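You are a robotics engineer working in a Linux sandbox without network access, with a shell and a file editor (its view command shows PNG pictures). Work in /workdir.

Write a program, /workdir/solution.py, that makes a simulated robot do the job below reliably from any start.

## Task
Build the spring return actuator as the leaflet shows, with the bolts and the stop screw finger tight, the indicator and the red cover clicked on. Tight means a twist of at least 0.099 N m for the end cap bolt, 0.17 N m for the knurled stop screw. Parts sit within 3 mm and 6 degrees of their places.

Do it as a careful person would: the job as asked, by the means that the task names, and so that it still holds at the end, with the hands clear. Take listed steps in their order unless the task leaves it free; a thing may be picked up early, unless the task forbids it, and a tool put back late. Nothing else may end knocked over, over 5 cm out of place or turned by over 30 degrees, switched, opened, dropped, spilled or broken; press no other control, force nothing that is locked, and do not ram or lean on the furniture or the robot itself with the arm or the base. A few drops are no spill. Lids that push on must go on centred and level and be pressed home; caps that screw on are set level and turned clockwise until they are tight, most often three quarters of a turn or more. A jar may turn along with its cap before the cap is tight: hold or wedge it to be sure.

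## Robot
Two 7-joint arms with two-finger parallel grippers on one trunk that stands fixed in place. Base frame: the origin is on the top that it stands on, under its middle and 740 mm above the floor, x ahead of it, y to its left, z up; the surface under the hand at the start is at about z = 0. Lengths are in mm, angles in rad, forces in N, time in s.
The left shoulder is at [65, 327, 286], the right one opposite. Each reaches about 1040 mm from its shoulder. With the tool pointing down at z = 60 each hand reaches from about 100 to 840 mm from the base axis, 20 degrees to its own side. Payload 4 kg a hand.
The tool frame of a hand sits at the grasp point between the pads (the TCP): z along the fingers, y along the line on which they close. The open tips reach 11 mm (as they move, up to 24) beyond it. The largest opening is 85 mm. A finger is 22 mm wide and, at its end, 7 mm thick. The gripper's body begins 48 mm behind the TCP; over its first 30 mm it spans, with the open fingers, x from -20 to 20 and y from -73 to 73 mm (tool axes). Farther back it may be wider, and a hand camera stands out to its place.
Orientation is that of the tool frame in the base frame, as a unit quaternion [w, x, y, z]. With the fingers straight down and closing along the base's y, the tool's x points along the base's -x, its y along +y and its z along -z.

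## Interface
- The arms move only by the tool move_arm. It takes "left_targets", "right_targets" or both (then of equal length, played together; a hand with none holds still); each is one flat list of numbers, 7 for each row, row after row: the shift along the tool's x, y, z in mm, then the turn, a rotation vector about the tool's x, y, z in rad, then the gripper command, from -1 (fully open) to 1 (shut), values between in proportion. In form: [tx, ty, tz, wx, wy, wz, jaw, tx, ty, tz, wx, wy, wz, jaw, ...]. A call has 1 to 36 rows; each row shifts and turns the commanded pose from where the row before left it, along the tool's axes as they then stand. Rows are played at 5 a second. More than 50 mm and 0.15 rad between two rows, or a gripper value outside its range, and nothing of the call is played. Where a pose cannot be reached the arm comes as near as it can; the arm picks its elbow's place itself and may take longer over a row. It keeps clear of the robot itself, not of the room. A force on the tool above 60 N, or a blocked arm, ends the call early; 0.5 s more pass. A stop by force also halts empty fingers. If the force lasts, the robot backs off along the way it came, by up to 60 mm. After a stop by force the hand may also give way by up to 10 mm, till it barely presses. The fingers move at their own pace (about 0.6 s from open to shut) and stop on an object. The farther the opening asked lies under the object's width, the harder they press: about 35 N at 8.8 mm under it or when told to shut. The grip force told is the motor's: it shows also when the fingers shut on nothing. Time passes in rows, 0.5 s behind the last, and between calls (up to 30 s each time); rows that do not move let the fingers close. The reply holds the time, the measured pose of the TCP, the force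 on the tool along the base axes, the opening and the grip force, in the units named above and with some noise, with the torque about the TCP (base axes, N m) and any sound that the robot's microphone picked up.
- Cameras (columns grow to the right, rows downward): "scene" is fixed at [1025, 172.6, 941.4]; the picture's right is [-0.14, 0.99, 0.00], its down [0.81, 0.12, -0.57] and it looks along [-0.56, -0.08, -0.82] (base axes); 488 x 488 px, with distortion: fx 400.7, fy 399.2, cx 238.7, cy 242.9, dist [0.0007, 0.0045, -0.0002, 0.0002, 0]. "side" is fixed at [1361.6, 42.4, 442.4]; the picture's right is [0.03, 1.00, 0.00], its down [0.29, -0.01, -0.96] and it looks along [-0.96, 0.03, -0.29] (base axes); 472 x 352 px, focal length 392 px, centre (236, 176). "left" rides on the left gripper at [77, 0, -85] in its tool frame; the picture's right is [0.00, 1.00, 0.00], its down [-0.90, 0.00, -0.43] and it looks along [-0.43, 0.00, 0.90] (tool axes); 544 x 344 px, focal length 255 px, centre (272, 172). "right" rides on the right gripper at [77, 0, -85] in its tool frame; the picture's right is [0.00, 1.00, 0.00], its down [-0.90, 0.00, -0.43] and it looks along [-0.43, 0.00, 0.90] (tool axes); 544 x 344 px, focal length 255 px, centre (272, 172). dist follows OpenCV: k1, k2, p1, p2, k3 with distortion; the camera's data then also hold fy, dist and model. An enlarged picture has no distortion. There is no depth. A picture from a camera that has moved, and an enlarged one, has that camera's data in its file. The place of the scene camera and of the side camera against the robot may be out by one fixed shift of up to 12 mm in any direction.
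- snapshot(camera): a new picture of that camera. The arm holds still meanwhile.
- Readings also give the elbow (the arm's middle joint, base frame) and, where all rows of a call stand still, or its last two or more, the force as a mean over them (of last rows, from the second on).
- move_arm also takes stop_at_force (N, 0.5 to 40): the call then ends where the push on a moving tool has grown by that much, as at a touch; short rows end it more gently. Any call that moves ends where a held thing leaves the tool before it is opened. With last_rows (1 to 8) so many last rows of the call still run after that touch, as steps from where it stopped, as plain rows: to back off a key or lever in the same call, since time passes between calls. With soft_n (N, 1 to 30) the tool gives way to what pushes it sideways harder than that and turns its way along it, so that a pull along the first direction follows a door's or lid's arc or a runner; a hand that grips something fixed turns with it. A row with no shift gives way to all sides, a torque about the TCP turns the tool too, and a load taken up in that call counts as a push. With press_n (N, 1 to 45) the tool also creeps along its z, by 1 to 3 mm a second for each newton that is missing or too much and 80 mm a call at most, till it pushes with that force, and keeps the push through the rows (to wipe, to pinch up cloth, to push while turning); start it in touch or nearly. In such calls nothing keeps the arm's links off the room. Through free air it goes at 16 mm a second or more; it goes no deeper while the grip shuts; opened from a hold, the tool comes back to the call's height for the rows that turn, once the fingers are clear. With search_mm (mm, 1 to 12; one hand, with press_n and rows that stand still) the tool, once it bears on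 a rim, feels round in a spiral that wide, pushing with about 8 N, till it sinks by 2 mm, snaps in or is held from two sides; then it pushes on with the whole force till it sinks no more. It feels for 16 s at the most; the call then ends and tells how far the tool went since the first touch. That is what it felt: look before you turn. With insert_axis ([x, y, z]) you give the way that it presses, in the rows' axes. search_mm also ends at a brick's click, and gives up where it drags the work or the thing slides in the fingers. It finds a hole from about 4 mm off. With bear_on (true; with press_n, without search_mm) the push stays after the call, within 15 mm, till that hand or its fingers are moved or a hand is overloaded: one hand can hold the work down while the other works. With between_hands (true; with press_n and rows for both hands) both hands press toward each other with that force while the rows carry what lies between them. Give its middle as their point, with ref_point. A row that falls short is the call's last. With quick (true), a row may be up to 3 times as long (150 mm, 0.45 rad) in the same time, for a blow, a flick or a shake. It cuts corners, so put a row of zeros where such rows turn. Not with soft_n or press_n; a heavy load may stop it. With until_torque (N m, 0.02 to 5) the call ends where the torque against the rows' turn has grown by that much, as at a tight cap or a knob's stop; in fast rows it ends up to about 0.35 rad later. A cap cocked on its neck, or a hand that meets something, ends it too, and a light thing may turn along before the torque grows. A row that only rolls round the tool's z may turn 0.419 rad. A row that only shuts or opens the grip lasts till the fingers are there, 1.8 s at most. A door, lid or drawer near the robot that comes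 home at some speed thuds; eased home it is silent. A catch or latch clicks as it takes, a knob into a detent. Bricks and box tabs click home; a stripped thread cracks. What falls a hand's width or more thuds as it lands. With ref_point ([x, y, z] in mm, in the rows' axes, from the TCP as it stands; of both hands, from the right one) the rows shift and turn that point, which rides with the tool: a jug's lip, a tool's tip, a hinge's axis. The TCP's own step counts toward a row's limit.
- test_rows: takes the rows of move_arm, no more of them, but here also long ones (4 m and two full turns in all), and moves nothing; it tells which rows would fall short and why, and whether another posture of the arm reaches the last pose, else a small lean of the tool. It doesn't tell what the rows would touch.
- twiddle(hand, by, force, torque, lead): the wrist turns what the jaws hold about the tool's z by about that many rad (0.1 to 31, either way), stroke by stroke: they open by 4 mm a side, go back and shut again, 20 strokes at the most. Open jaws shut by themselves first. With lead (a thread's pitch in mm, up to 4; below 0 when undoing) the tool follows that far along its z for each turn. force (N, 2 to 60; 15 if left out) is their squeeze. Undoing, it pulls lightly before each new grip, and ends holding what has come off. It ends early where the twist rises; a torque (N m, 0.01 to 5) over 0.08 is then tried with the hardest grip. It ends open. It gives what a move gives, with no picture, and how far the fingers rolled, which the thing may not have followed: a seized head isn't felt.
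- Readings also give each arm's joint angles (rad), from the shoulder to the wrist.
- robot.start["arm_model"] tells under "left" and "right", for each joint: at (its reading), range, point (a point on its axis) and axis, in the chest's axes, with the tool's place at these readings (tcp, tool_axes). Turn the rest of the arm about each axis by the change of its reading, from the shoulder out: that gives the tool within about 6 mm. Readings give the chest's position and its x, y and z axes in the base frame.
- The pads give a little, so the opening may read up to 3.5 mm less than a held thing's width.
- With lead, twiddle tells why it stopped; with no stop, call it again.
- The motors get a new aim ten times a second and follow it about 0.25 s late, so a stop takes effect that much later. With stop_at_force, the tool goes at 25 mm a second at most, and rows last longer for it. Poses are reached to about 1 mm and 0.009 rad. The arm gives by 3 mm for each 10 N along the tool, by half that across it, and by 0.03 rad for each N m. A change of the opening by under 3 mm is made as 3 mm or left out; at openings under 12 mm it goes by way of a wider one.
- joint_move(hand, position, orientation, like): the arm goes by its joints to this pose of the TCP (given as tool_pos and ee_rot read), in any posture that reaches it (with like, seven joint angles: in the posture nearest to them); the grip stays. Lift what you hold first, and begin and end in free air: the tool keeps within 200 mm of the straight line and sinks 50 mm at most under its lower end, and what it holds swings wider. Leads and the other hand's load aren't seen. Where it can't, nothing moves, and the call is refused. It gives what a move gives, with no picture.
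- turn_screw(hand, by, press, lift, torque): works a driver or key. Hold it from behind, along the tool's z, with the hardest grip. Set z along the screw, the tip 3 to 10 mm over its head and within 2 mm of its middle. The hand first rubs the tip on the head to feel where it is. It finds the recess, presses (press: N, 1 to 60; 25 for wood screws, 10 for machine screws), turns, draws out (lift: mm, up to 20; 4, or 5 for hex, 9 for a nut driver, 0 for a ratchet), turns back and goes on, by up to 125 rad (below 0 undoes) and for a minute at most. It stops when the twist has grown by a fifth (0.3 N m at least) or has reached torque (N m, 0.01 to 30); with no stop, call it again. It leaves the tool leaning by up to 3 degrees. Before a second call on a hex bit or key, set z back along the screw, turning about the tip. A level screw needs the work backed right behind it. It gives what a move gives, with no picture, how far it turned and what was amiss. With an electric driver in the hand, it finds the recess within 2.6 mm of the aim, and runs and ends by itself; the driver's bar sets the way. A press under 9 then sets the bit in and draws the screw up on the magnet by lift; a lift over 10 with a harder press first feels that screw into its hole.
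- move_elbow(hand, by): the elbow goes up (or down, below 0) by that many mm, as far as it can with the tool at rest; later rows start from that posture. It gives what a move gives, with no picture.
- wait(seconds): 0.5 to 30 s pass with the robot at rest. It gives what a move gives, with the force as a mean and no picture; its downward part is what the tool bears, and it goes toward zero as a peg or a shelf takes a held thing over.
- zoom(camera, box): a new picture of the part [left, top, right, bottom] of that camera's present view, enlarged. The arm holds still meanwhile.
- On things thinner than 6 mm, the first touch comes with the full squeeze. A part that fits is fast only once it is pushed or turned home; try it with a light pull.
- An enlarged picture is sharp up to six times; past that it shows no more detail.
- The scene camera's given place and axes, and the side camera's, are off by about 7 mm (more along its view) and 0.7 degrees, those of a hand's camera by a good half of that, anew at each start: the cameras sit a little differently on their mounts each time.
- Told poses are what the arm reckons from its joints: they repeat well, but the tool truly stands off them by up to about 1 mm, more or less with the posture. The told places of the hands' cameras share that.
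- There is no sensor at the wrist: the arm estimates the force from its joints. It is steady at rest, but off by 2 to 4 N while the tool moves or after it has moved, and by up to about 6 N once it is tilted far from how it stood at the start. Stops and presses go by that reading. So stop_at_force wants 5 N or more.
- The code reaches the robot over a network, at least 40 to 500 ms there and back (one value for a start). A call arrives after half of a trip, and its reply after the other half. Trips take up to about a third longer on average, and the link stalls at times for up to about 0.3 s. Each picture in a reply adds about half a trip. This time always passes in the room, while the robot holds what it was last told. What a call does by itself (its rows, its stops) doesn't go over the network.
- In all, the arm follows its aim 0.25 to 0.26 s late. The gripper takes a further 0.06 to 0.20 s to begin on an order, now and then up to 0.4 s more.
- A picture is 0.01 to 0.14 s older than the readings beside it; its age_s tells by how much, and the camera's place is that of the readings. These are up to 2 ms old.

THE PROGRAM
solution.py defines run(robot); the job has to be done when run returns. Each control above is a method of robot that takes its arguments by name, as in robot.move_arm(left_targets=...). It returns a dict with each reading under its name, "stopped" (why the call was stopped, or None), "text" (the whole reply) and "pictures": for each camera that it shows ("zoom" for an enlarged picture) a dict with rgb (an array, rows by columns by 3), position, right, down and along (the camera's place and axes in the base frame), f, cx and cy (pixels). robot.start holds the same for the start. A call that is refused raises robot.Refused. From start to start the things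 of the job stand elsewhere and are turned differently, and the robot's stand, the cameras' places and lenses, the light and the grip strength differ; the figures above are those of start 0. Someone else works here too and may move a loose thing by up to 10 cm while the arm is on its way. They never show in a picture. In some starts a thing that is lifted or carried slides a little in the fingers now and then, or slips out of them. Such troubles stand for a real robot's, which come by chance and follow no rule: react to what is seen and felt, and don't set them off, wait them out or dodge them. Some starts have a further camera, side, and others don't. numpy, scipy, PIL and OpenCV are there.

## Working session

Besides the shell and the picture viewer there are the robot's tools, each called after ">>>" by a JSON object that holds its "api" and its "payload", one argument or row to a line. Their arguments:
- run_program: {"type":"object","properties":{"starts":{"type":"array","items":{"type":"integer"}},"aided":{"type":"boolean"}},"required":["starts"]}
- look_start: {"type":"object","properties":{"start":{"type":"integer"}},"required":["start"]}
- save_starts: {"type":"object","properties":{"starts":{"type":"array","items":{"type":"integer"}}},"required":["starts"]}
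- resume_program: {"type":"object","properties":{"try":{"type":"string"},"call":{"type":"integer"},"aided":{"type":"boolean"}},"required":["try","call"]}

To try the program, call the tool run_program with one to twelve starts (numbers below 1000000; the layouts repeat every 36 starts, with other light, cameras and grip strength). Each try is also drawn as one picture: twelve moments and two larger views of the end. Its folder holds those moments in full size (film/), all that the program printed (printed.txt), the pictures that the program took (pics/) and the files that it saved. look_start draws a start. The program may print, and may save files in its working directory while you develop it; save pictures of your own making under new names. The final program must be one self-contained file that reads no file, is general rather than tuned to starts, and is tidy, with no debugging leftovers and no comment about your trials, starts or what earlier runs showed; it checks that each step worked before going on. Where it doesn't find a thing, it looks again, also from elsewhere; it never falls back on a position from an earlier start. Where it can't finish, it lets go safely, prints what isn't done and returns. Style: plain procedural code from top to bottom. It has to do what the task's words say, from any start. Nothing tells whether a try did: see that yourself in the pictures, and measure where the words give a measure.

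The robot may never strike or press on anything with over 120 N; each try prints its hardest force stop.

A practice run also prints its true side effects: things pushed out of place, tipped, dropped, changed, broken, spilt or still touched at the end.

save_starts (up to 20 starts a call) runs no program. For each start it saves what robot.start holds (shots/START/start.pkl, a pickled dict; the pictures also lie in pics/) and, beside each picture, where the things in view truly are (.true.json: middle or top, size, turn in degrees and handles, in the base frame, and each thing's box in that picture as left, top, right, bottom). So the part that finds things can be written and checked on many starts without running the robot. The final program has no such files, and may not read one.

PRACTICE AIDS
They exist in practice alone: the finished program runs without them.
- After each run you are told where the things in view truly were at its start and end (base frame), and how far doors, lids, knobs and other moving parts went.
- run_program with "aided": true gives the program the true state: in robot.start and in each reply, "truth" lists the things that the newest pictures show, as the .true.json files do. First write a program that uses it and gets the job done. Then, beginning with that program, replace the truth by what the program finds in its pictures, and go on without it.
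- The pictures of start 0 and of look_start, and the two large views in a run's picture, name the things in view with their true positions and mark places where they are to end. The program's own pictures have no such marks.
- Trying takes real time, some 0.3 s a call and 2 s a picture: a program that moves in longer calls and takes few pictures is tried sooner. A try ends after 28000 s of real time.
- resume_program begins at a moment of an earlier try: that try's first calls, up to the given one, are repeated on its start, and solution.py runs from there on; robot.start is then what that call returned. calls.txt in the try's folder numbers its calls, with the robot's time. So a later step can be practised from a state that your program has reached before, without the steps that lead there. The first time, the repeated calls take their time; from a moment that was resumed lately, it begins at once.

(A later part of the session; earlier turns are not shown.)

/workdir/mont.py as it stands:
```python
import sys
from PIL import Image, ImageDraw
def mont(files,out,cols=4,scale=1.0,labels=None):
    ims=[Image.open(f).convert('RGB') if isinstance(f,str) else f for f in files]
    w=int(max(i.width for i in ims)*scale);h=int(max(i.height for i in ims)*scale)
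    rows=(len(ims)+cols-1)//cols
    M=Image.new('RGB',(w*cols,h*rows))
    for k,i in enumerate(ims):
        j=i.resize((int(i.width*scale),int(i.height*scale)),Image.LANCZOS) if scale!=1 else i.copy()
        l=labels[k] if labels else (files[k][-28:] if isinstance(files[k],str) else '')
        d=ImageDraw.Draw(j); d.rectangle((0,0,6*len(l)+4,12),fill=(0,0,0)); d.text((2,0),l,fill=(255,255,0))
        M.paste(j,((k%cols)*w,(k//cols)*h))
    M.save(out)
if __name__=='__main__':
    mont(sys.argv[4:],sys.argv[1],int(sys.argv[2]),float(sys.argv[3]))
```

```bash
cd /workdir; df -h . | tail -1; mkdir -p src exp; cat > src/10_base.py <<'E'
import cv2
import numpy as np
from scipy import ndimage
from scipy.optimize import least_squares
from scipy.spatial.transform import Rotation

# ---------------------------------------------------------------- geometry

EX, EY, EZ = np.eye(3)
S = {}  # what the program knows: newest readings, calibration, places of things


class Trouble(Exception):
    """A step that could not be done."""


def vec(*values):
    return np.array(values, float)


def unit(v):
    return np.asarray(v, float) / np.linalg.norm(v)


def turn(rotvec):
    return cv2.Rodrigues(np.asarray(rotvec, float))[0]


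def rotvec(R):
    return Rotation.from_matrix(R).as_rotvec()


def about(axis, degrees):
    return turn(axis * np.radians(degrees))


def heading(degrees):
    return about(EZ, degrees) @ EX


def azimuth(v):
    return np.degrees(np.arctan2(v[1], v[0]))


def angle_between(a, b):
    return np.degrees(np.arccos(np.clip(unit(a) @ unit(b), -1, 1)))


def wrap(angle, period=360.0):
    return (angle + period / 2) % period - period / 2


def frame(z, x):
    """Axes with the given z, and x as near the given one as can be."""
    z = unit(z)
    x = unit(x - z * (x @ z))
    return np.column_stack([x, np.cross(z, x), z])


def compose(a, b):
    return a[0] + a[1] @ b[0], a[1] @ b[1]


def inverse(a):
    return -a[1].T @ a[0], a[1].T


def moved(pose, shift):
    return pose[0] + shift, pose[1]


def tool_down(az, lean=0.0):
    """Fingers down, the camera's side towards az; a lean points the fingers away from that side."""
    return frame(-EZ, heading(az)) @ about(EY, -lean)


# ---------------------------------------------------------------- the arms

SHOULDER = {"left": vec(60, 330, 285.6), "right": vec(60, -330, 285.6)}
JOINT_SIGNS = {"left": vec(-1, 1, 1, 1, 1, 1, 1), "right": vec(1, 1, -1, 1, -1, 1, -1)}
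JOINT_LIMITS = vec(3.054, 2.199, 3.054, 2.53, 3.054, 2.042, 3.054)
UPPER_ARM, FOREARM, HAND_LENGTH = 420.8, 314.4, 309.5
CAMERA_PLACE, CAMERA_AXIS = vec(77, 0, -84), unit([-0.431, 0, 0.902])


def arm_points(hand, joints):
    """Elbow, wrist and tool pose at these joint angles."""
    R, reached = np.eye(3), [SHOULDER[hand]]
    for k, angle in enumerate(JOINT_SIGNS[hand] * joints):
        R = R @ turn((EY if k % 2 else EZ) * angle)
        if k % 2:
            reached.append(reached[-1] + R[:, 2] * (UPPER_ARM, FOREARM, HAND_LENGTH)[k // 2])
    return reached[1], reached[2], (reached[3], R @ about(EZ, 180))


def postures(hand, pose, swivels=(0, -15, 15, -30, 30, -45, 45, -60, 60)):
    """Elbow-up postures that reach a pose, as (cost, joint angles), best first."""
    span = pose[0] - pose[1][:, 2] * HAND_LENGTH - SHOULDER[hand]
    d = np.linalg.norm(span)
    if not 270 < d < UPPER_ARM + FOREARM - 8:
        return []
    along = (UPPER_ARM ** 2 - FOREARM ** 2 + d * d) / (2 * d)
    out = np.sqrt(UPPER_ARM ** 2 - along ** 2)
    up = frame(span, EZ)[:, 0]
    found = []
    for swivel in swivels:
        upper = span / d * along + about(span / d, swivel) @ up * out
        lean = np.arccos(upper[2] / UPPER_ARM)
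        first = np.arctan2(upper[1], upper[0])
        if upper[:2] @ span[:2] < 0:
            first, lean = wrap(first + np.pi, 2 * np.pi), -lean
        R = turn(EZ * first) @ turn(EY * lean)
        fore = R.T @ (span - upper)
        third, fourth = np.arctan2(fore[1], fore[0]), np.arccos(fore[2] / FOREARM)
        W = (R @ turn(EZ * third) @ turn(EY * fourth)).T @ pose[1] @ about(EZ, 180)
        for flip in (1, -1):
            joints = JOINT_SIGNS[hand] * vec(
                first, lean, third, fourth, np.arctan2(flip * W[1, 2], flip * W[0, 2]),
                flip * np.arccos(np.clip(W[2, 2], -1, 1)), np.arctan2(flip * W[2, 1], -flip * W[2, 0]))
            room = JOINT_LIMITS - np.abs(joints)
            if room.min() > 0.06:
                cost = (swivel / 40) ** 2 + np.sum(np.maximum(0, 0.4 - room) ** 2) * 20
                cost += 0.3 * joints[4] ** 2 + 8 * max(0, 0.45 - abs(joints[5])) + 8 * max(0, 0.55 - fourth)
                found.append((cost, joints))
    return sorted(found, key=lambda entry: entry[0])


def reach_cost(hand, pose):
    found = postures(hand, pose)
    return found[0][0] if found else np.inf


def call(name, **arguments):
    reply = getattr(S["robot"], name)(**arguments)
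    S["now"].update({key: value for key, value in reply.items() if key != "pictures"})
    return reply


def tool(hand):
    w, x, y, z = S["now"][hand + "_ee_rot"]
    return vec(*S["now"][hand + "_tool_pos"]), Rotation.from_quat([x, y, z, w]).as_matrix()


def opening(hand):
    return S["now"][hand + "_width"]


def force(hand):
    return vec(*S["now"][hand + "_ft_force"])


def joint_angles(hand):
    return vec(*S["now"][hand + "_joint angles"])


def tip_reach(width):
    """How far the finger tips stand beyond the TCP at an opening."""
    return np.sqrt(57.5 ** 2 - (width / 2 - 5.5) ** 2) - 33.0


def rows_between(start, end, step=45.0, twist=0.14):
    spin = rotvec(start[1].T @ end[1])
    n = int(max(1, np.ceil(np.linalg.norm(end[0] - start[0]) / step), np.ceil(np.linalg.norm(spin) / twist)))
    return [[*((start[1] @ turn(spin * k / n)).T @ (end[0] - start[0]) / n), *(spin / n)] for k in range(n)]


def play(hand, rows, **options):
    for first in range(0, len(rows), 36):
        flat = [float(value) for row in rows[first:first + 36] for value in (*row, S["jaw"][hand])]
        reply = call("move_arm", **{hand + "_targets": flat}, **options)
        if reply["stopped"]:
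            break
    return reply


def line(hand, *poses, step=45.0, **options):
    """Moves the tool in straight lines through the poses."""
    rows, here = [], tool(hand)
    for pose in poses:
        rows += rows_between(here, pose, step)
        here = pose
    return play(hand, rows, **options)


def set_jaws(hand, width):
    """Drives the fingers to an opening; at 0 they grip with their whole force."""
    S["jaw"][hand] = float(np.clip(1 - 2 * width / 85, -1, 1))
    return play(hand, [[0] * 6])


def by_joints(hand, pose, joints):
    x, y, z, w = Rotation.from_matrix(pose[1]).as_quat().tolist()
    return call("joint_move", hand=hand, position=pose[0].tolist(), orientation=[w, x, y, z], like=joints.tolist())


def begin(robot):
    S.clear()
    S.update(robot=robot, now={key: value for key, value in robot.start.items() if key != "pictures"},
             jaw={"left": -1.0, "right": -1.0}, camera_error={"left": np.zeros(6), "right": np.zeros(6)})

E
cat > exp/dev.py <<'E'

# ================= dev only
import pickle, time, sys
np.set_printoptions(precision=2, suppress=True, linewidth=200)
_call = call
LOG = []
def call(name, **a):
    r = _call(name, **a)
    n = S['ncall'] = S.get('ncall', 0) + 1
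    LOG.append(dict(n=n, name=name, args=a, text=r.get('text'), stopped=r.get('stopped'), truth=r.get('truth'), now={k: v for k, v in S['now'].items() if k not in ('arm_model', 'text', 'truth')}))
    return r
def dump():
    pickle.dump(LOG, open('log.pkl', 'wb'))
def st(h, tag='', want=None):
    p, R = tool(h)
    e = '' if want is None else f"err {p-want[0]} {rotvec(R@want[1].T)*1000}"
    print(f"[{S.get('ncall',0)}] {tag} t={S['now']['clock']} p={p} F={force(h)} w={opening(h)} q={joint_angles(h)} {e} {S['now'].get('stopped') or ''}")
def viewpose(P, az, lean, dist):
    R = tool_down(az, lean); return np.asarray(P, float) - R @ (CAMERA_PLACE + CAMERA_AXIS * dist), R
def rawzoom(h, z=3, c=(272, 172)):
    w, hh = 272 / z, 172 / z
    return call('zoom', camera=h, box=[c[0] - w, c[1] - hh, c[0] + w, c[1] + hh])['pictures']['zoom']
def jm(h, pose):
    f = postures(h, pose)
    if not f:
        print('unreachable', pose[0]); return False
    try:
        by_joints(h, pose, f[0][1])
    except S['robot'].Refused as e:
        print('refused', e); return False
    return True
E
cat > exp/e1.py <<'E'
def run(robot):
    begin(robot); t0=time.time()
    U=np.array([1,1,0])/2**.5;V=np.array([-1,1,0])/2**.5
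    def F(u,v,z): return np.array([573,219,0])+u*U+v*V+[0,0,z]
    jm('right',(vec(350,-330,330),tool_down(0))); st('right')
    B=F(-160,150,160); h='left'
    for az,lean,d in ((225,-25,200),(270,-5,170),(315,15,170),(315,-25,200),(360,0,170),(405,-25,170),(450,0,170),(315,-15,300)):
        P=viewpose(B,az,lean,d); jm(h,P); st(h,'jm',P); print(postures(h,P)[0])
        p=rawzoom(h,1.6); T=tool(h); print('   cam',T[1].T@(p['position']-T[0]),T[1].T@p['along']*1000,T[1].T@p['right']*1000)
    for k in range(3):
        play(h,[[0]*6]); st(h,'zero',P)
    for k in range(4):
        line(h,P); st(h,'line',P)
    for k in range(4):
        play(h,[[0.3,0,0,0,0,0]]); st(h,'0.3',P)
    for k in range(3):
        play(h,[[0,0,0,0.004,0,0]]); st(h,'rot',P)
    P=(vec(430,20,250),tool_down(0)); jm(h,P)
    Rr=tool_down(270,60); jm('right',(P[0]-Rr@(CAMERA_PLACE+CAMERA_AXIS*260)+vec(0,0,20),Rr)); st('right')
    for w in (85,60,40,25,15,5,0):
        set_jaws(h,w); st(h,f'jaw {w}'); rawzoom(h,1); rawzoom(h,2,(272,250)); rawzoom('right',1.5)
    print(time.time()-t0); dump()
E
cat > mk.sh <<'E'
#!/bin/bash
# mk.sh exp/file.py : dev build ; mk.sh : final build
cd /workdir
if [ -z "$1" ]; then cat src/*.py > solution.py; else cat src/*.py exp/dev.py "$@" > solution.py; fi
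cat src/*.py > sol.py
python3 -c "import ast;ast.parse(open('solution.py').read())"
E
chmod +x mk.sh; ./mk.sh exp/e1.py; python3 - <<'E'
from sol import *
for h,q in (('left',[2.091, -0.702, 1.344, 1.669, 0.684, 1.641, 2.384]),('right',[0.635, 0.281, -0.147, 1.407, 0.04, 1.459, 2.361])):
    e,w,T=arm_points(h,vec(*q)); print(e,T[0],np.round(T[1],2))
    for c,j in postures(h,T)[:3]: print(round(c,2),np.round(j,2),np.round(arm_points(h,j)[2][0]-T[0],3),np.abs(arm_points(h,j)[2][1]-T[1]).max())
E
```

```text
/dev/vda        252G  1.5G   80G   2% /
[195.06524157 565.78495921 606.90277547] [423.21493834 350.80347887 319.29728276] [[-1. -0.  0.]
 [-0.  1.  0.]
 [-0.  0. -1.]]
0.6 [ 0.96  0.38  1.4   1.67 -0.38  1.42 -2.65] [-0.  0. -0.] 3.3306690738754696e-16
0.83 [-1.07  0.38 -1.4   1.67  0.38  1.42  2.76] [-0. -0. -0.] 2.220446049250313e-16
1.02 [ 0.76  0.22  1.01  1.67 -0.19  1.35 -2.86] [ 0.  0. -0.] 1.5872719805187785e-16
[ 153.94768933 -260.77926217  689.8956358 ] [375.05777611 -41.22754402 344.55989338] [[-1. -0. -0.]
 [-0.  1. -0.]
 [ 0. -0. -1.]]
0.0 [ 0.74  0.28  0.    1.41 -0.    1.46  2.4 ] [-0. -0.  0.] 5.412879346133881e-16
0.15 [ 0.28  0.33 -0.66  1.41  0.2   1.48  2.21] [0. 0. 0.] 3.3306690738754696e-16
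0.15 [ 1.2   0.33  0.66  1.41 -0.2   1.48  2.59] [-0. -0.  0.] 3.3306690738754696e-16
```

>>> {"api": "run_program", "payload": {
  "starts": [0]
}}

```text
start 0: the program ran to its end; ended at 82 s after 61 calls; force stops 0; side effects: none; picture: runs/006_start0/film.png
truly, at the start (base frame, mm): actuator pinion middle [573.0, 219.0, 19.0], turned 45.0 degrees; pinion bush middle [610.0, 264.0, 23.0], turned 45.0 degrees; thrust collar middle [651.0, 297.0, 21.0], turned 45.0 degrees; actuator piston middle [334.0, 34.0, 51.0], turned 74.0 degrees; return spring middle [358.0, -152.0, 19.0], turned 172.0 degrees; return spring middle [182.0, 138.0, 19.0], turned 29.0 degrees; return spring middle [211.0, 93.0, 19.0], turned 28.0 degrees; return spring middle [381.0, -96.0, 19.0], turned 130.0 degrees; return spring middle [442.0, 43.0, 19.0], turned 138.0 degrees; return spring middle [274.0, -160.0, 19.0], turned -136.0 degrees; end cap seal middle [138.0, 4.0, 17.0], turned 45.0 degrees; actuator end cap middle [497.0, 115.0, 26.0], turned -38.0 degrees; sealing washer middle [518.0, 331.0, 16.0], turned 45.0 degrees; indicator cap middle [689.0, 335.0, 25.0], turned 45.0 degrees; end cap bolt middle [430.0, 345.0, 34.0], turned 45.0 degrees; end cap bolt middle [462.0, 378.0, 34.0], turned 45.0 degrees
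truly, at the end (base frame, mm): actuator pinion middle [573.0, 219.0, 19.0], turned 45.0 degrees; pinion bush middle [610.0, 264.0, 23.0], turned 45.0 degrees; thrust collar middle [651.0, 297.0, 21.0], turned 45.0 degrees; actuator piston middle [334.0, 34.0, 51.0], turned 74.0 degrees; return spring middle [358.0, -152.0, 19.0], turned 172.0 degrees; return spring middle [182.0, 138.0, 19.0], turned 29.0 degrees; return spring middle [211.0, 93.0, 19.0], turned 28.0 degrees; return spring middle [381.0, -96.0, 19.0], turned 130.0 degrees; return spring middle [442.0, 43.0, 19.0], turned 138.0 degrees; return spring middle [274.0, -160.0, 19.0], turned -136.0 degrees; end cap seal middle [138.0, 4.0, 17.0], turned 45.0 degrees; actuator end cap middle [497.0, 115.0, 26.0], turned -38.0 degrees; sealing washer middle [518.0, 331.0, 16.0], turned 45.0 degrees; indicator cap middle [689.0, 335.0, 25.0], turned 45.0 degrees; end cap bolt middle [430.0, 345.0, 34.0], turned 45.0 degrees; end cap bolt middle [462.0, 378.0, 34.0], turned 45.0 degrees
2.4   2.73] 
[22] line t=52.5 p=[355.5 210.  353.8] F=[-0.4  0.  -1.2] w=85.2 q=[ 0.28 -0.15  0.02  1.88 -0.13  1.19  0.56] err [ 0.12 -0.35 -0.07] [ 7.69 -4.34 -6.32] 
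[23] line t=53.4 p=[355.3 211.5 353.7] F=[ 1.2  0.2 -2. ] w=85.2 q=[ 0.28 -0.15  0.03  1.88 -0.14  1.19  0.57] err [-0.08  1.15 -0.17] [-3.65  2.79  2.05] 
[24] line t=54.2 p=[354.4 210.1 353.7] F=[ 2.6  0.8 -1.4] w=85.2 q=[ 0.28 -0.15  0.02  1.88 -0.14  1.19  0.56] err [-0.98 -0.25 -0.17] [-2.78  4.86  2.71] 
[25] 0.3 t=55.1 p=[355.5 209.5 353.7] F=[ 1.9  1.3 -2.2] w=85.2 q=[ 0.28 -0.15  0.02  1.88 -0.14  1.19  0.56] err [ 0.12 -0.85 -0.17] [-2.78  4.86  2.71] 
[26] 0.3 t=56.0 p=[355.2 209.9 353.9] F=[ 2.2  0.8 -1.9] w=85.2 q=[ 0.28 -0.15  0.02  1.88 -0.14  1.19  0.56] err [-0.18 -0.45  0.03] [-2.78  4.86  2.71] 
[27] 0.3 t=56.9 p=[355.2 208.9 355.2] F=[ 0.9  1.5 -2.2] w=85.2 q=[ 0.28 -0.15  0.02  1.87 -0.14  1.2   0.56] err [-0.18 -1.45  1.33] [-2.78  4.86  2.71] 
[28] 0.3 t=57.7 p=[355.3 209.  355. ] F=[ 1.   1.6 -2.3] w=85.2 q=[ 0.28 -0.15  0.02  1.87 -0.14  1.2   0.56] err [-0.08 -1.35  1.13] [-2.78  4.86  2.71] 
[29] rot t=58.6 p=[356.3 209.1 354.7] F=[-0.7  1.  -2. ] w=85.2 q=[ 0.28 -0.15  0.02  1.88 -0.14  1.19  0.56] err [ 0.92 -1.25  0.83] [-2.26 -4.23  2.83] 
[30] rot t=59.5 p=[356.3 208.8 354.9] F=[ 0.1  0.9 -1.9] w=85.2 q=[ 0.28 -0.15  0.01  1.87 -0.13  1.19  0.55] err [ 0.92 -1.55  1.03] [ 6.83 -3.7   1.76] 
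[31] rot t=60.4 p=[356.2 209.  354.6] F=[-0.2  0.7 -1.4] w=85.2 q=[ 0.28 -0.16  0.01  1.88 -0.12  1.18  0.55] err [ 0.82 -1.35  0.73] [  9.29 -13.3    2.89] 
[33]  t=68.8 p=[ 429.7 -128.3  314.6] F=[ 1.1  0.1 -3.5] w=85.2 q=[-0.17  0.35  0.01  1.96 -1.06  1.35 -0.84]  
[34] jaw 85 t=69.7 p=[429.5  20.1 249.8] F=[-0.2  1.4 -0.5] w=85.2 q=[ 0.71  0.46  0.03  1.45 -0.01  1.23 -0.68]  
[38] jaw 60 t=71.7 p=[429.5  20.1 249.8] F=[ 0.   1.4 -0.6] w=60.5 q=[ 0.71  0.46  0.03  1.45 -0.01  1.23 -0.68]  
[42] jaw 40 t=73.6 p=[429.5  20.1 249.8] F=[-0.1  1.4 -0.5] w=40.3 q=[ 0.71  0.46  0.03  1.45 -0.01  1.23 -0.68]  
[46] jaw 25 t=75.5 p=[429.5  20.1 249.8] F=[-0.1  1.4 -0.4] w=25.2 q=[ 0.71  0.46  0.03  1.45 -0.01  1.23 -0.68]  
[50] jaw 15 t=77.4 p=[429.5  20.1 249.8] F=[-0.1  1.4 -0.4] w=15.1 q=[ 0.71  0.46  0.03  1.45 -0.01  1.23 -0.68]  
[54] jaw 5 t=79.2 p=[429.5  20.1 249.8] F=[-0.1  1.3 -0.6] w=4.8 q=[ 0.71  0.46  0.03  1.45 -0.01  1.23 -0.68]  
[58] jaw 0 t=81.1 p=[429.5  20.1 249.8] F=[ 0.   1.2 -0.4] w=0.0 q=[ 0.71  0.46  0.03  1.45 -0.01  1.23 -0.68]  
65.23065614700317
```

```bash
cd /workdir; head -30 runs/006_start0/printed.txt | cut -c1-210; ls runs/006_start0; cd runs/006_start0/pics; python3 /workdir/mont.py /workdir/v/a.png 3 1 035_zoom.png 036_zoom.png 037_zoom.png 047_zoom.png 048_zoom.png 049_zoom.png 059_zoom.png 060_zoom.png 061_zoom.png
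```

```text
[1]  t=7.6 p=[ 349.5 -330.3  330.1] F=[ 1.3 -0.4 -1.2] w=85.2 q=[ 0.2  -0.05  0.19  1.83  0.01  1.36 -0.01]  
[2] jm t=13.8 p=[376.5 234.9 251.1] F=[-0.1  1.8 -1. ] w=85.2 q=[-0.01  0.33 -0.02  1.75 -0.31  1.39  2.46] err [-0.21  0.06 -0.22] [-4.93  0.14 -0.42] 
(np.float64(0.028972365883697913), array([ 0.01,  0.32,  0.  ,  1.75, -0.31,  1.39,  2.46]))
   cam [ 76.79  -0.1  -84.44] [-432.46   -1.2   901.69] [  -2.82 1000.      0.  ]
[4] jm t=18.1 p=[353.5 221.6 228.4] F=[ 0.5  0.7 -1.6] w=85.2 q=[ 0.29  0.09  0.02  2.05 -0.1   0.98  1.36] err [-0.3  -0.07 -0.4 ] [-0.43 -2.76  1.54] 
(np.float64(0.0030465453717579316), array([ 0.27,  0.09, -0.  ,  2.04, -0.1 ,  0.99,  1.36]))
   cam [ 76.46   0.26 -84.13] [-430.99   -3.05  902.43] [  -2.44 1000.01    2.23]
[6] jm t=22.3 p=[363.6 201.6 227.9] F=[-0.6  1.1 -0.2] w=85.2 q=[0.49 0.32 0.02 1.78 0.08 1.29 0.29] err [-0.36 -0.16 -0.08] [ 1.19 -1.48 -3.97] 
(np.float64(0.0020446805967983413), array([0.47, 0.32, 0.  , 1.77, 0.08, 1.3 , 0.28]))
   cam [ 76.79  -0.5  -83.91] [-428.99   -0.8   903.28] [  -0.41 1000.      0.64]
[8] jm t=25.7 p=[330.5 234.7 251.2] F=[ 1.5 -0.6 -0.2] w=85.2 q=[ 0.02 -0.21  0.01  2.34 -0.45  0.75  1.06] err [-0.39 -0.14 -0.12] [ 2.77  0.9  -2.32] 
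(np.float64(0.9167175748773256), array([ 0.01, -0.21,  0.  ,  2.34, -0.45,  0.75,  1.06]))
   cam [ 76.4   -0.79 -84.19] [-427.84   -1.35  903.9 ] [  -2.16 1000.      0.41]
[10] jm t=31.0 p=[349.4 212.4 229.3] F=[-1.9 -0.8 -0.7] w=85.2 q=[ 0.38  0.11  0.    2.02 -0.    1.01 -0.37] err [-0.69  0.47 -0.09] [-4. -2. -6.] 
(np.float64(0.0), array([ 0.39,  0.11, -0.  ,  2.01,  0.  ,  1.02, -0.39]))
   cam [ 77.17  -0.43 -83.85] [-428.8     0.55  903.45] [   0.11 1000.03   -0.51]
[12] jm t=36.8 p=[331.  188.9 221.3] F=[-1.8  0.4 -1.4] w=85.2 q=[ 0.83  0.13 -0.09  2.14  0.53  1.01 -2.02] err [ 0.31  0.08 -0.02] [ 3.02  1.65 -5.01] 
(np.float64(0.08335705308134843), array([ 0.92,  0.12,  0.  ,  2.14,  0.52,  1.  , -2.02]))
   cam [ 76.89  -0.32 -84.16] [-428.42    2.55  903.59] [   0.09 1000.01   -2.72]
[14] jm t=39.5 p=[353.7 207.8 229.5] F=[-0.9  0.4 -0.6] w=85.2 q=[ 0.41  0.12  0.02  2.    0.    1.02 -1.97] err [-0.1  -0.42  0.11] [ 2.83 -2.83  2.83] 
(np.float64(0.0), array([ 0.39,  0.12,  0.  ,  2.  ,  0.  ,  1.02, -1.96]))
   cam [ 77.14  -0.04 -84.08] [-429.57    1.33  903.  ] [  -1.52 1000.01   -2.17]
[16] jm t=47.9 p=[355.6 210.3 353.9] F=[ 0.2 -0.7 -0.4] w=85.2 q=[ 0.28 -0.15  0.03  1.88 -0.14  1.19  0.56] err [ 0.22 -0.05  0.03] [-3.65  2.79  2.05] 
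(np.float64(0.005939034021142956), array([ 0.26, -0.15,  0.  ,  1.88, -0.14,  1.19,  0.56]))
   cam [ 76.6   -0.42 -84.01] [-429.86   -1.24  902.8 ] [  -1.43 1000.      0.7 ]
[18] zero t=49.0 p=[355.7 210.3 353.8] F=[ 0.2 -0.7 -0.4] w=85.2 q=[ 0.28 -0.15  0.02  1.88 -0.14  1.19  0.56] err [ 0.32 -0.05 -0.07] [-2.78  4.86  2.71] 
[19] zero t=49.9 p=[355.6 210.3 353.8] F=[ 0.1 -0.6 -0.3] w=85.2 q=[ 0.28 -0.15  0.02  1.88 -0.14  1.19  0.56] err [ 0.22 -0.05 -0.07] [-2.78  4.86  2.71] 
[20] zero t=50.7 p=[355.6 210.3 353.8] F=[ 0.2 -0.9 -0.6] w=85.2 q=[ 0.28 -0.15  0.02  1.88 -0.14  1.19  0.56] err [ 0.22 -0.05 -0.07] [-2.78  4.86  2.71] 
[21] line t=51.6 p=[355.5 210.2 353.8] F=[-0.7 -0.6 -1.6] w=85.2 q=[ 0.28 -0.15  0.02  1.88 -0.14  1.19  0.56] err [ 0.12 -0.15 -0.07] [-1.5  -2.4   2.73] 
[22] line t=52.5 p=[355.5 210.  353.8] F=[-0.4  0.  -1.2] w=85.2 q=[ 0.28 -0.15  0.02  1.88 -0.13  1.19  0.56] err [ 0.12 -0.35 -0.07] [ 7.69 -4.34 -6.32] 
calls.txt
film
film.png
log.pkl
pics
printed.txt
solution.pyTraceback (most recent call last):
  File "/workdir/mont.py", line 15, in <module>
    mont(sys.argv[4:],sys.argv[1],int(sys.argv[2]),float(sys.argv[3]))
    ~~~~^^^^^^^^^^^^^^^^^^^^^^^^^^^^^^^^^^^^^^^^^^^^^^^^^^^^^^^^^^^^^^
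  File "/workdir/mont.py", line 4, in mont
    ims=[Image.open(f).convert('RGB') if isinstance(f,str) else f for f in files]
         ~~~~~~~~~~^^^
    fp = builtins.open(filename, "rb")
FileNotFoundError: [Errno 2] No such file or directory: '035_zoom.png'
```

View /workdir/v/a.png

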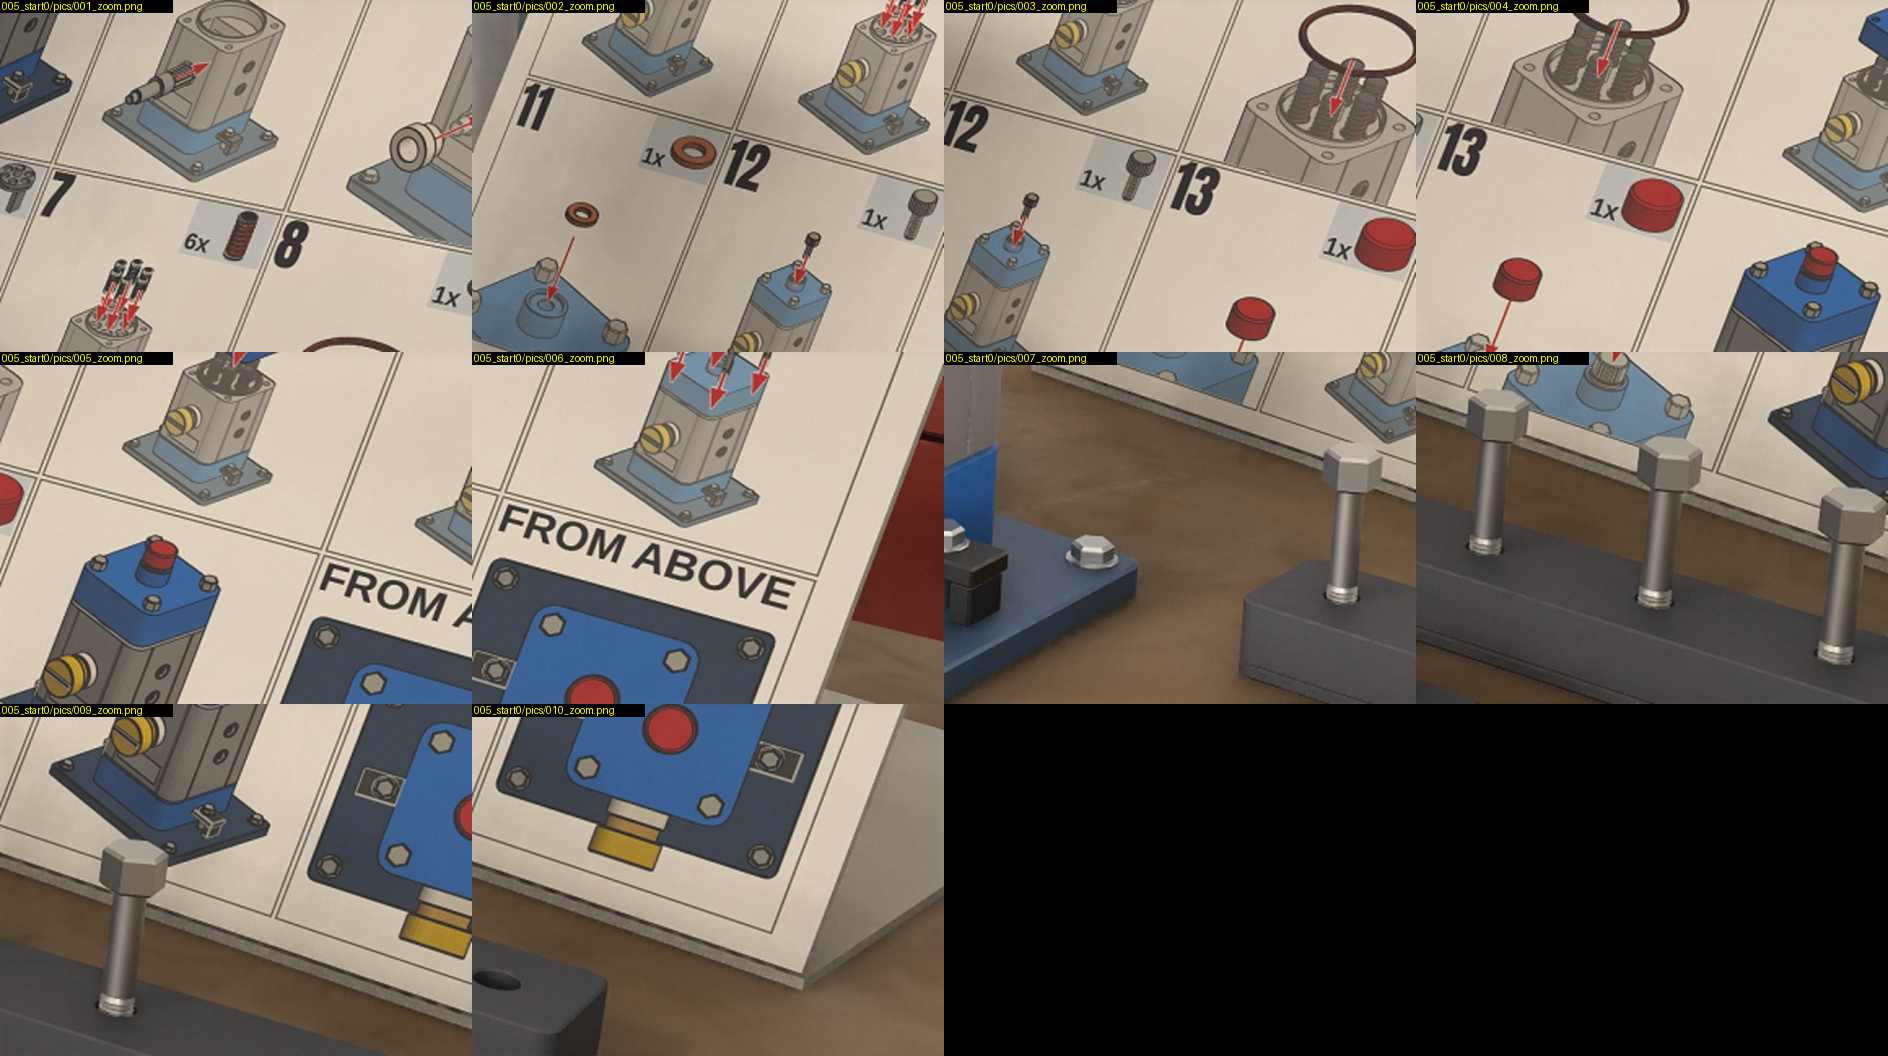

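```bash
cd /workdir; cat > ana.py <<'E'
import pickle,json,glob,os,numpy as np,cv2
from PIL import Image
import sol
from sol import *
np.set_printoptions(precision=2, suppress=True, linewidth=200)
def rundir(n,start=None): return sorted(glob.glob(f'/workdir/runs/{n:03d}_*'))[0] if isinstance(n,int) else n
def loadlog(n): return pickle.load(open(rundir(n)+'/log.pkl','rb'))
def zooms(n): return sorted(glob.glob(rundir(n)+'/pics/*_zoom.png'),key=lambda f:int(os.path.basename(f).split('_')[0]))
def loadpic(f):
    p={k:(np.array(v) if isinstance(v,list) else v) for k,v in json.load(open(f[:-4]+'.json')).items()}
    p['rgb']=np.array(Image.open(f).convert('RGB')); return p
def toolof(e,h='left'):
    w,x,y,z=e['now'][h+'_ee_rot']; return vec(*e['now'][h+'_tool_pos']),Rotation.from_quat([x,y,z,w]).as_matrix()
def picsof(n):
    L=[e for e in loadlog(n) if e['name']=='zoom']; Z=zooms(n); assert len(L)==len(Z),(len(L),len(Z))
    return list(zip(L,Z))
E
python3 - <<'E'
from ana import *
from mont import mont
L=loadlog(6)
for e in L[15:31]:
    if e['name']=='joint_move':
        w,x,y,z=e['args']['orientation']; C=(vec(*e['args']['position']),Rotation.from_quat([x,y,z,w]).as_matrix())
    elif e['name']=='move_arm':
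        for r in np.reshape(e['args']['left_targets'],(-1,7)): C=(C[0]+C[1]@r[:3],C[1]@turn(r[3:6]))
    else: continue
    T=toolof(e); print(e['n'],C[0],T[0]-C[0],rotvec(T[1]@C[1].T)*1000, np.degrees(Rotation.from_matrix(T[1]).as_euler('xyz')))
Z=zooms(6); print([os.path.basename(z)[:3] for z in Z])
mont([Z[i] for i in (8,9,10,20,21,22,26,27,28)],'v/a.png',3,1)
E
```

```text
16 [355.38 210.35 353.87] [ 0.22 -0.05  0.03] [-3.65  2.79  2.05] [179.73 -15.03 -44.81]
18 [355.38 210.35 353.87] [ 0.32 -0.05 -0.07] [-2.78  4.86  2.71] [179.68 -14.92 -44.76]
19 [355.38 210.35 353.87] [ 0.22 -0.05 -0.07] [-2.78  4.86  2.71] [179.68 -14.92 -44.76]
20 [355.38 210.35 353.87] [ 0.22 -0.05 -0.07] [-2.78  4.86  2.71] [179.68 -14.92 -44.76]
21 [355.16 210.39 353.94] [ 0.34 -0.19 -0.14] [-4.29  2.46  5.43] [-179.96  -15.16  -44.85]
22 [355.04 210.54 354.01] [ 0.46 -0.54 -0.21] [ 3.39 -1.89 -0.89] [-179.5   -14.86  -45.49]
23 [354.92 210.88 354.09] [ 0.38  0.62 -0.39] [-0.25  0.89  1.15] [179.73 -15.03 -44.81]
24 [355.   209.73 354.26] [-0.6   0.37 -0.56] [-3.03  5.75  3.86] [179.68 -14.92 -44.76]
25 [355.21 209.52 354.33] [ 0.29 -0.02 -0.63] [-3.03  5.75  3.86] [179.68 -14.92 -44.76]
26 [355.41 209.32 354.41] [-0.21  0.58 -0.51] [-3.03  5.75  3.86] [179.68 -14.92 -44.76]
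27 [355.62 209.11 354.49] [-0.42 -0.21  0.71] [-3.03  5.75  3.86] [179.68 -14.92 -44.76]
28 [355.82 208.91 354.57] [-0.52  0.09  0.43] [-3.03  5.75  3.86] [179.68 -14.92 -44.76]
29 [355.82 208.91 354.57] [0.48 0.19 0.13] [-5.24 -0.61  2.94] [-179.92  -15.26  -44.86]
30 [355.82 208.91 354.57] [ 0.48 -0.11  0.33] [1.12 2.66 0.86] [-179.56  -14.87  -45.01]
31 [355.82 208.91 354.57] [0.38 0.09 0.03] [ 0.85 -4.21  0.92] [-179.05  -15.16  -45.08]
['005', '007', '010', '012', '015', '018', '020', '023', '044', '046', '047', '049', '050', '051', '053', '054', '055', '058', '059', '060', '062', '063', '064', '066', '067', '068', '071', '072', '073']
```

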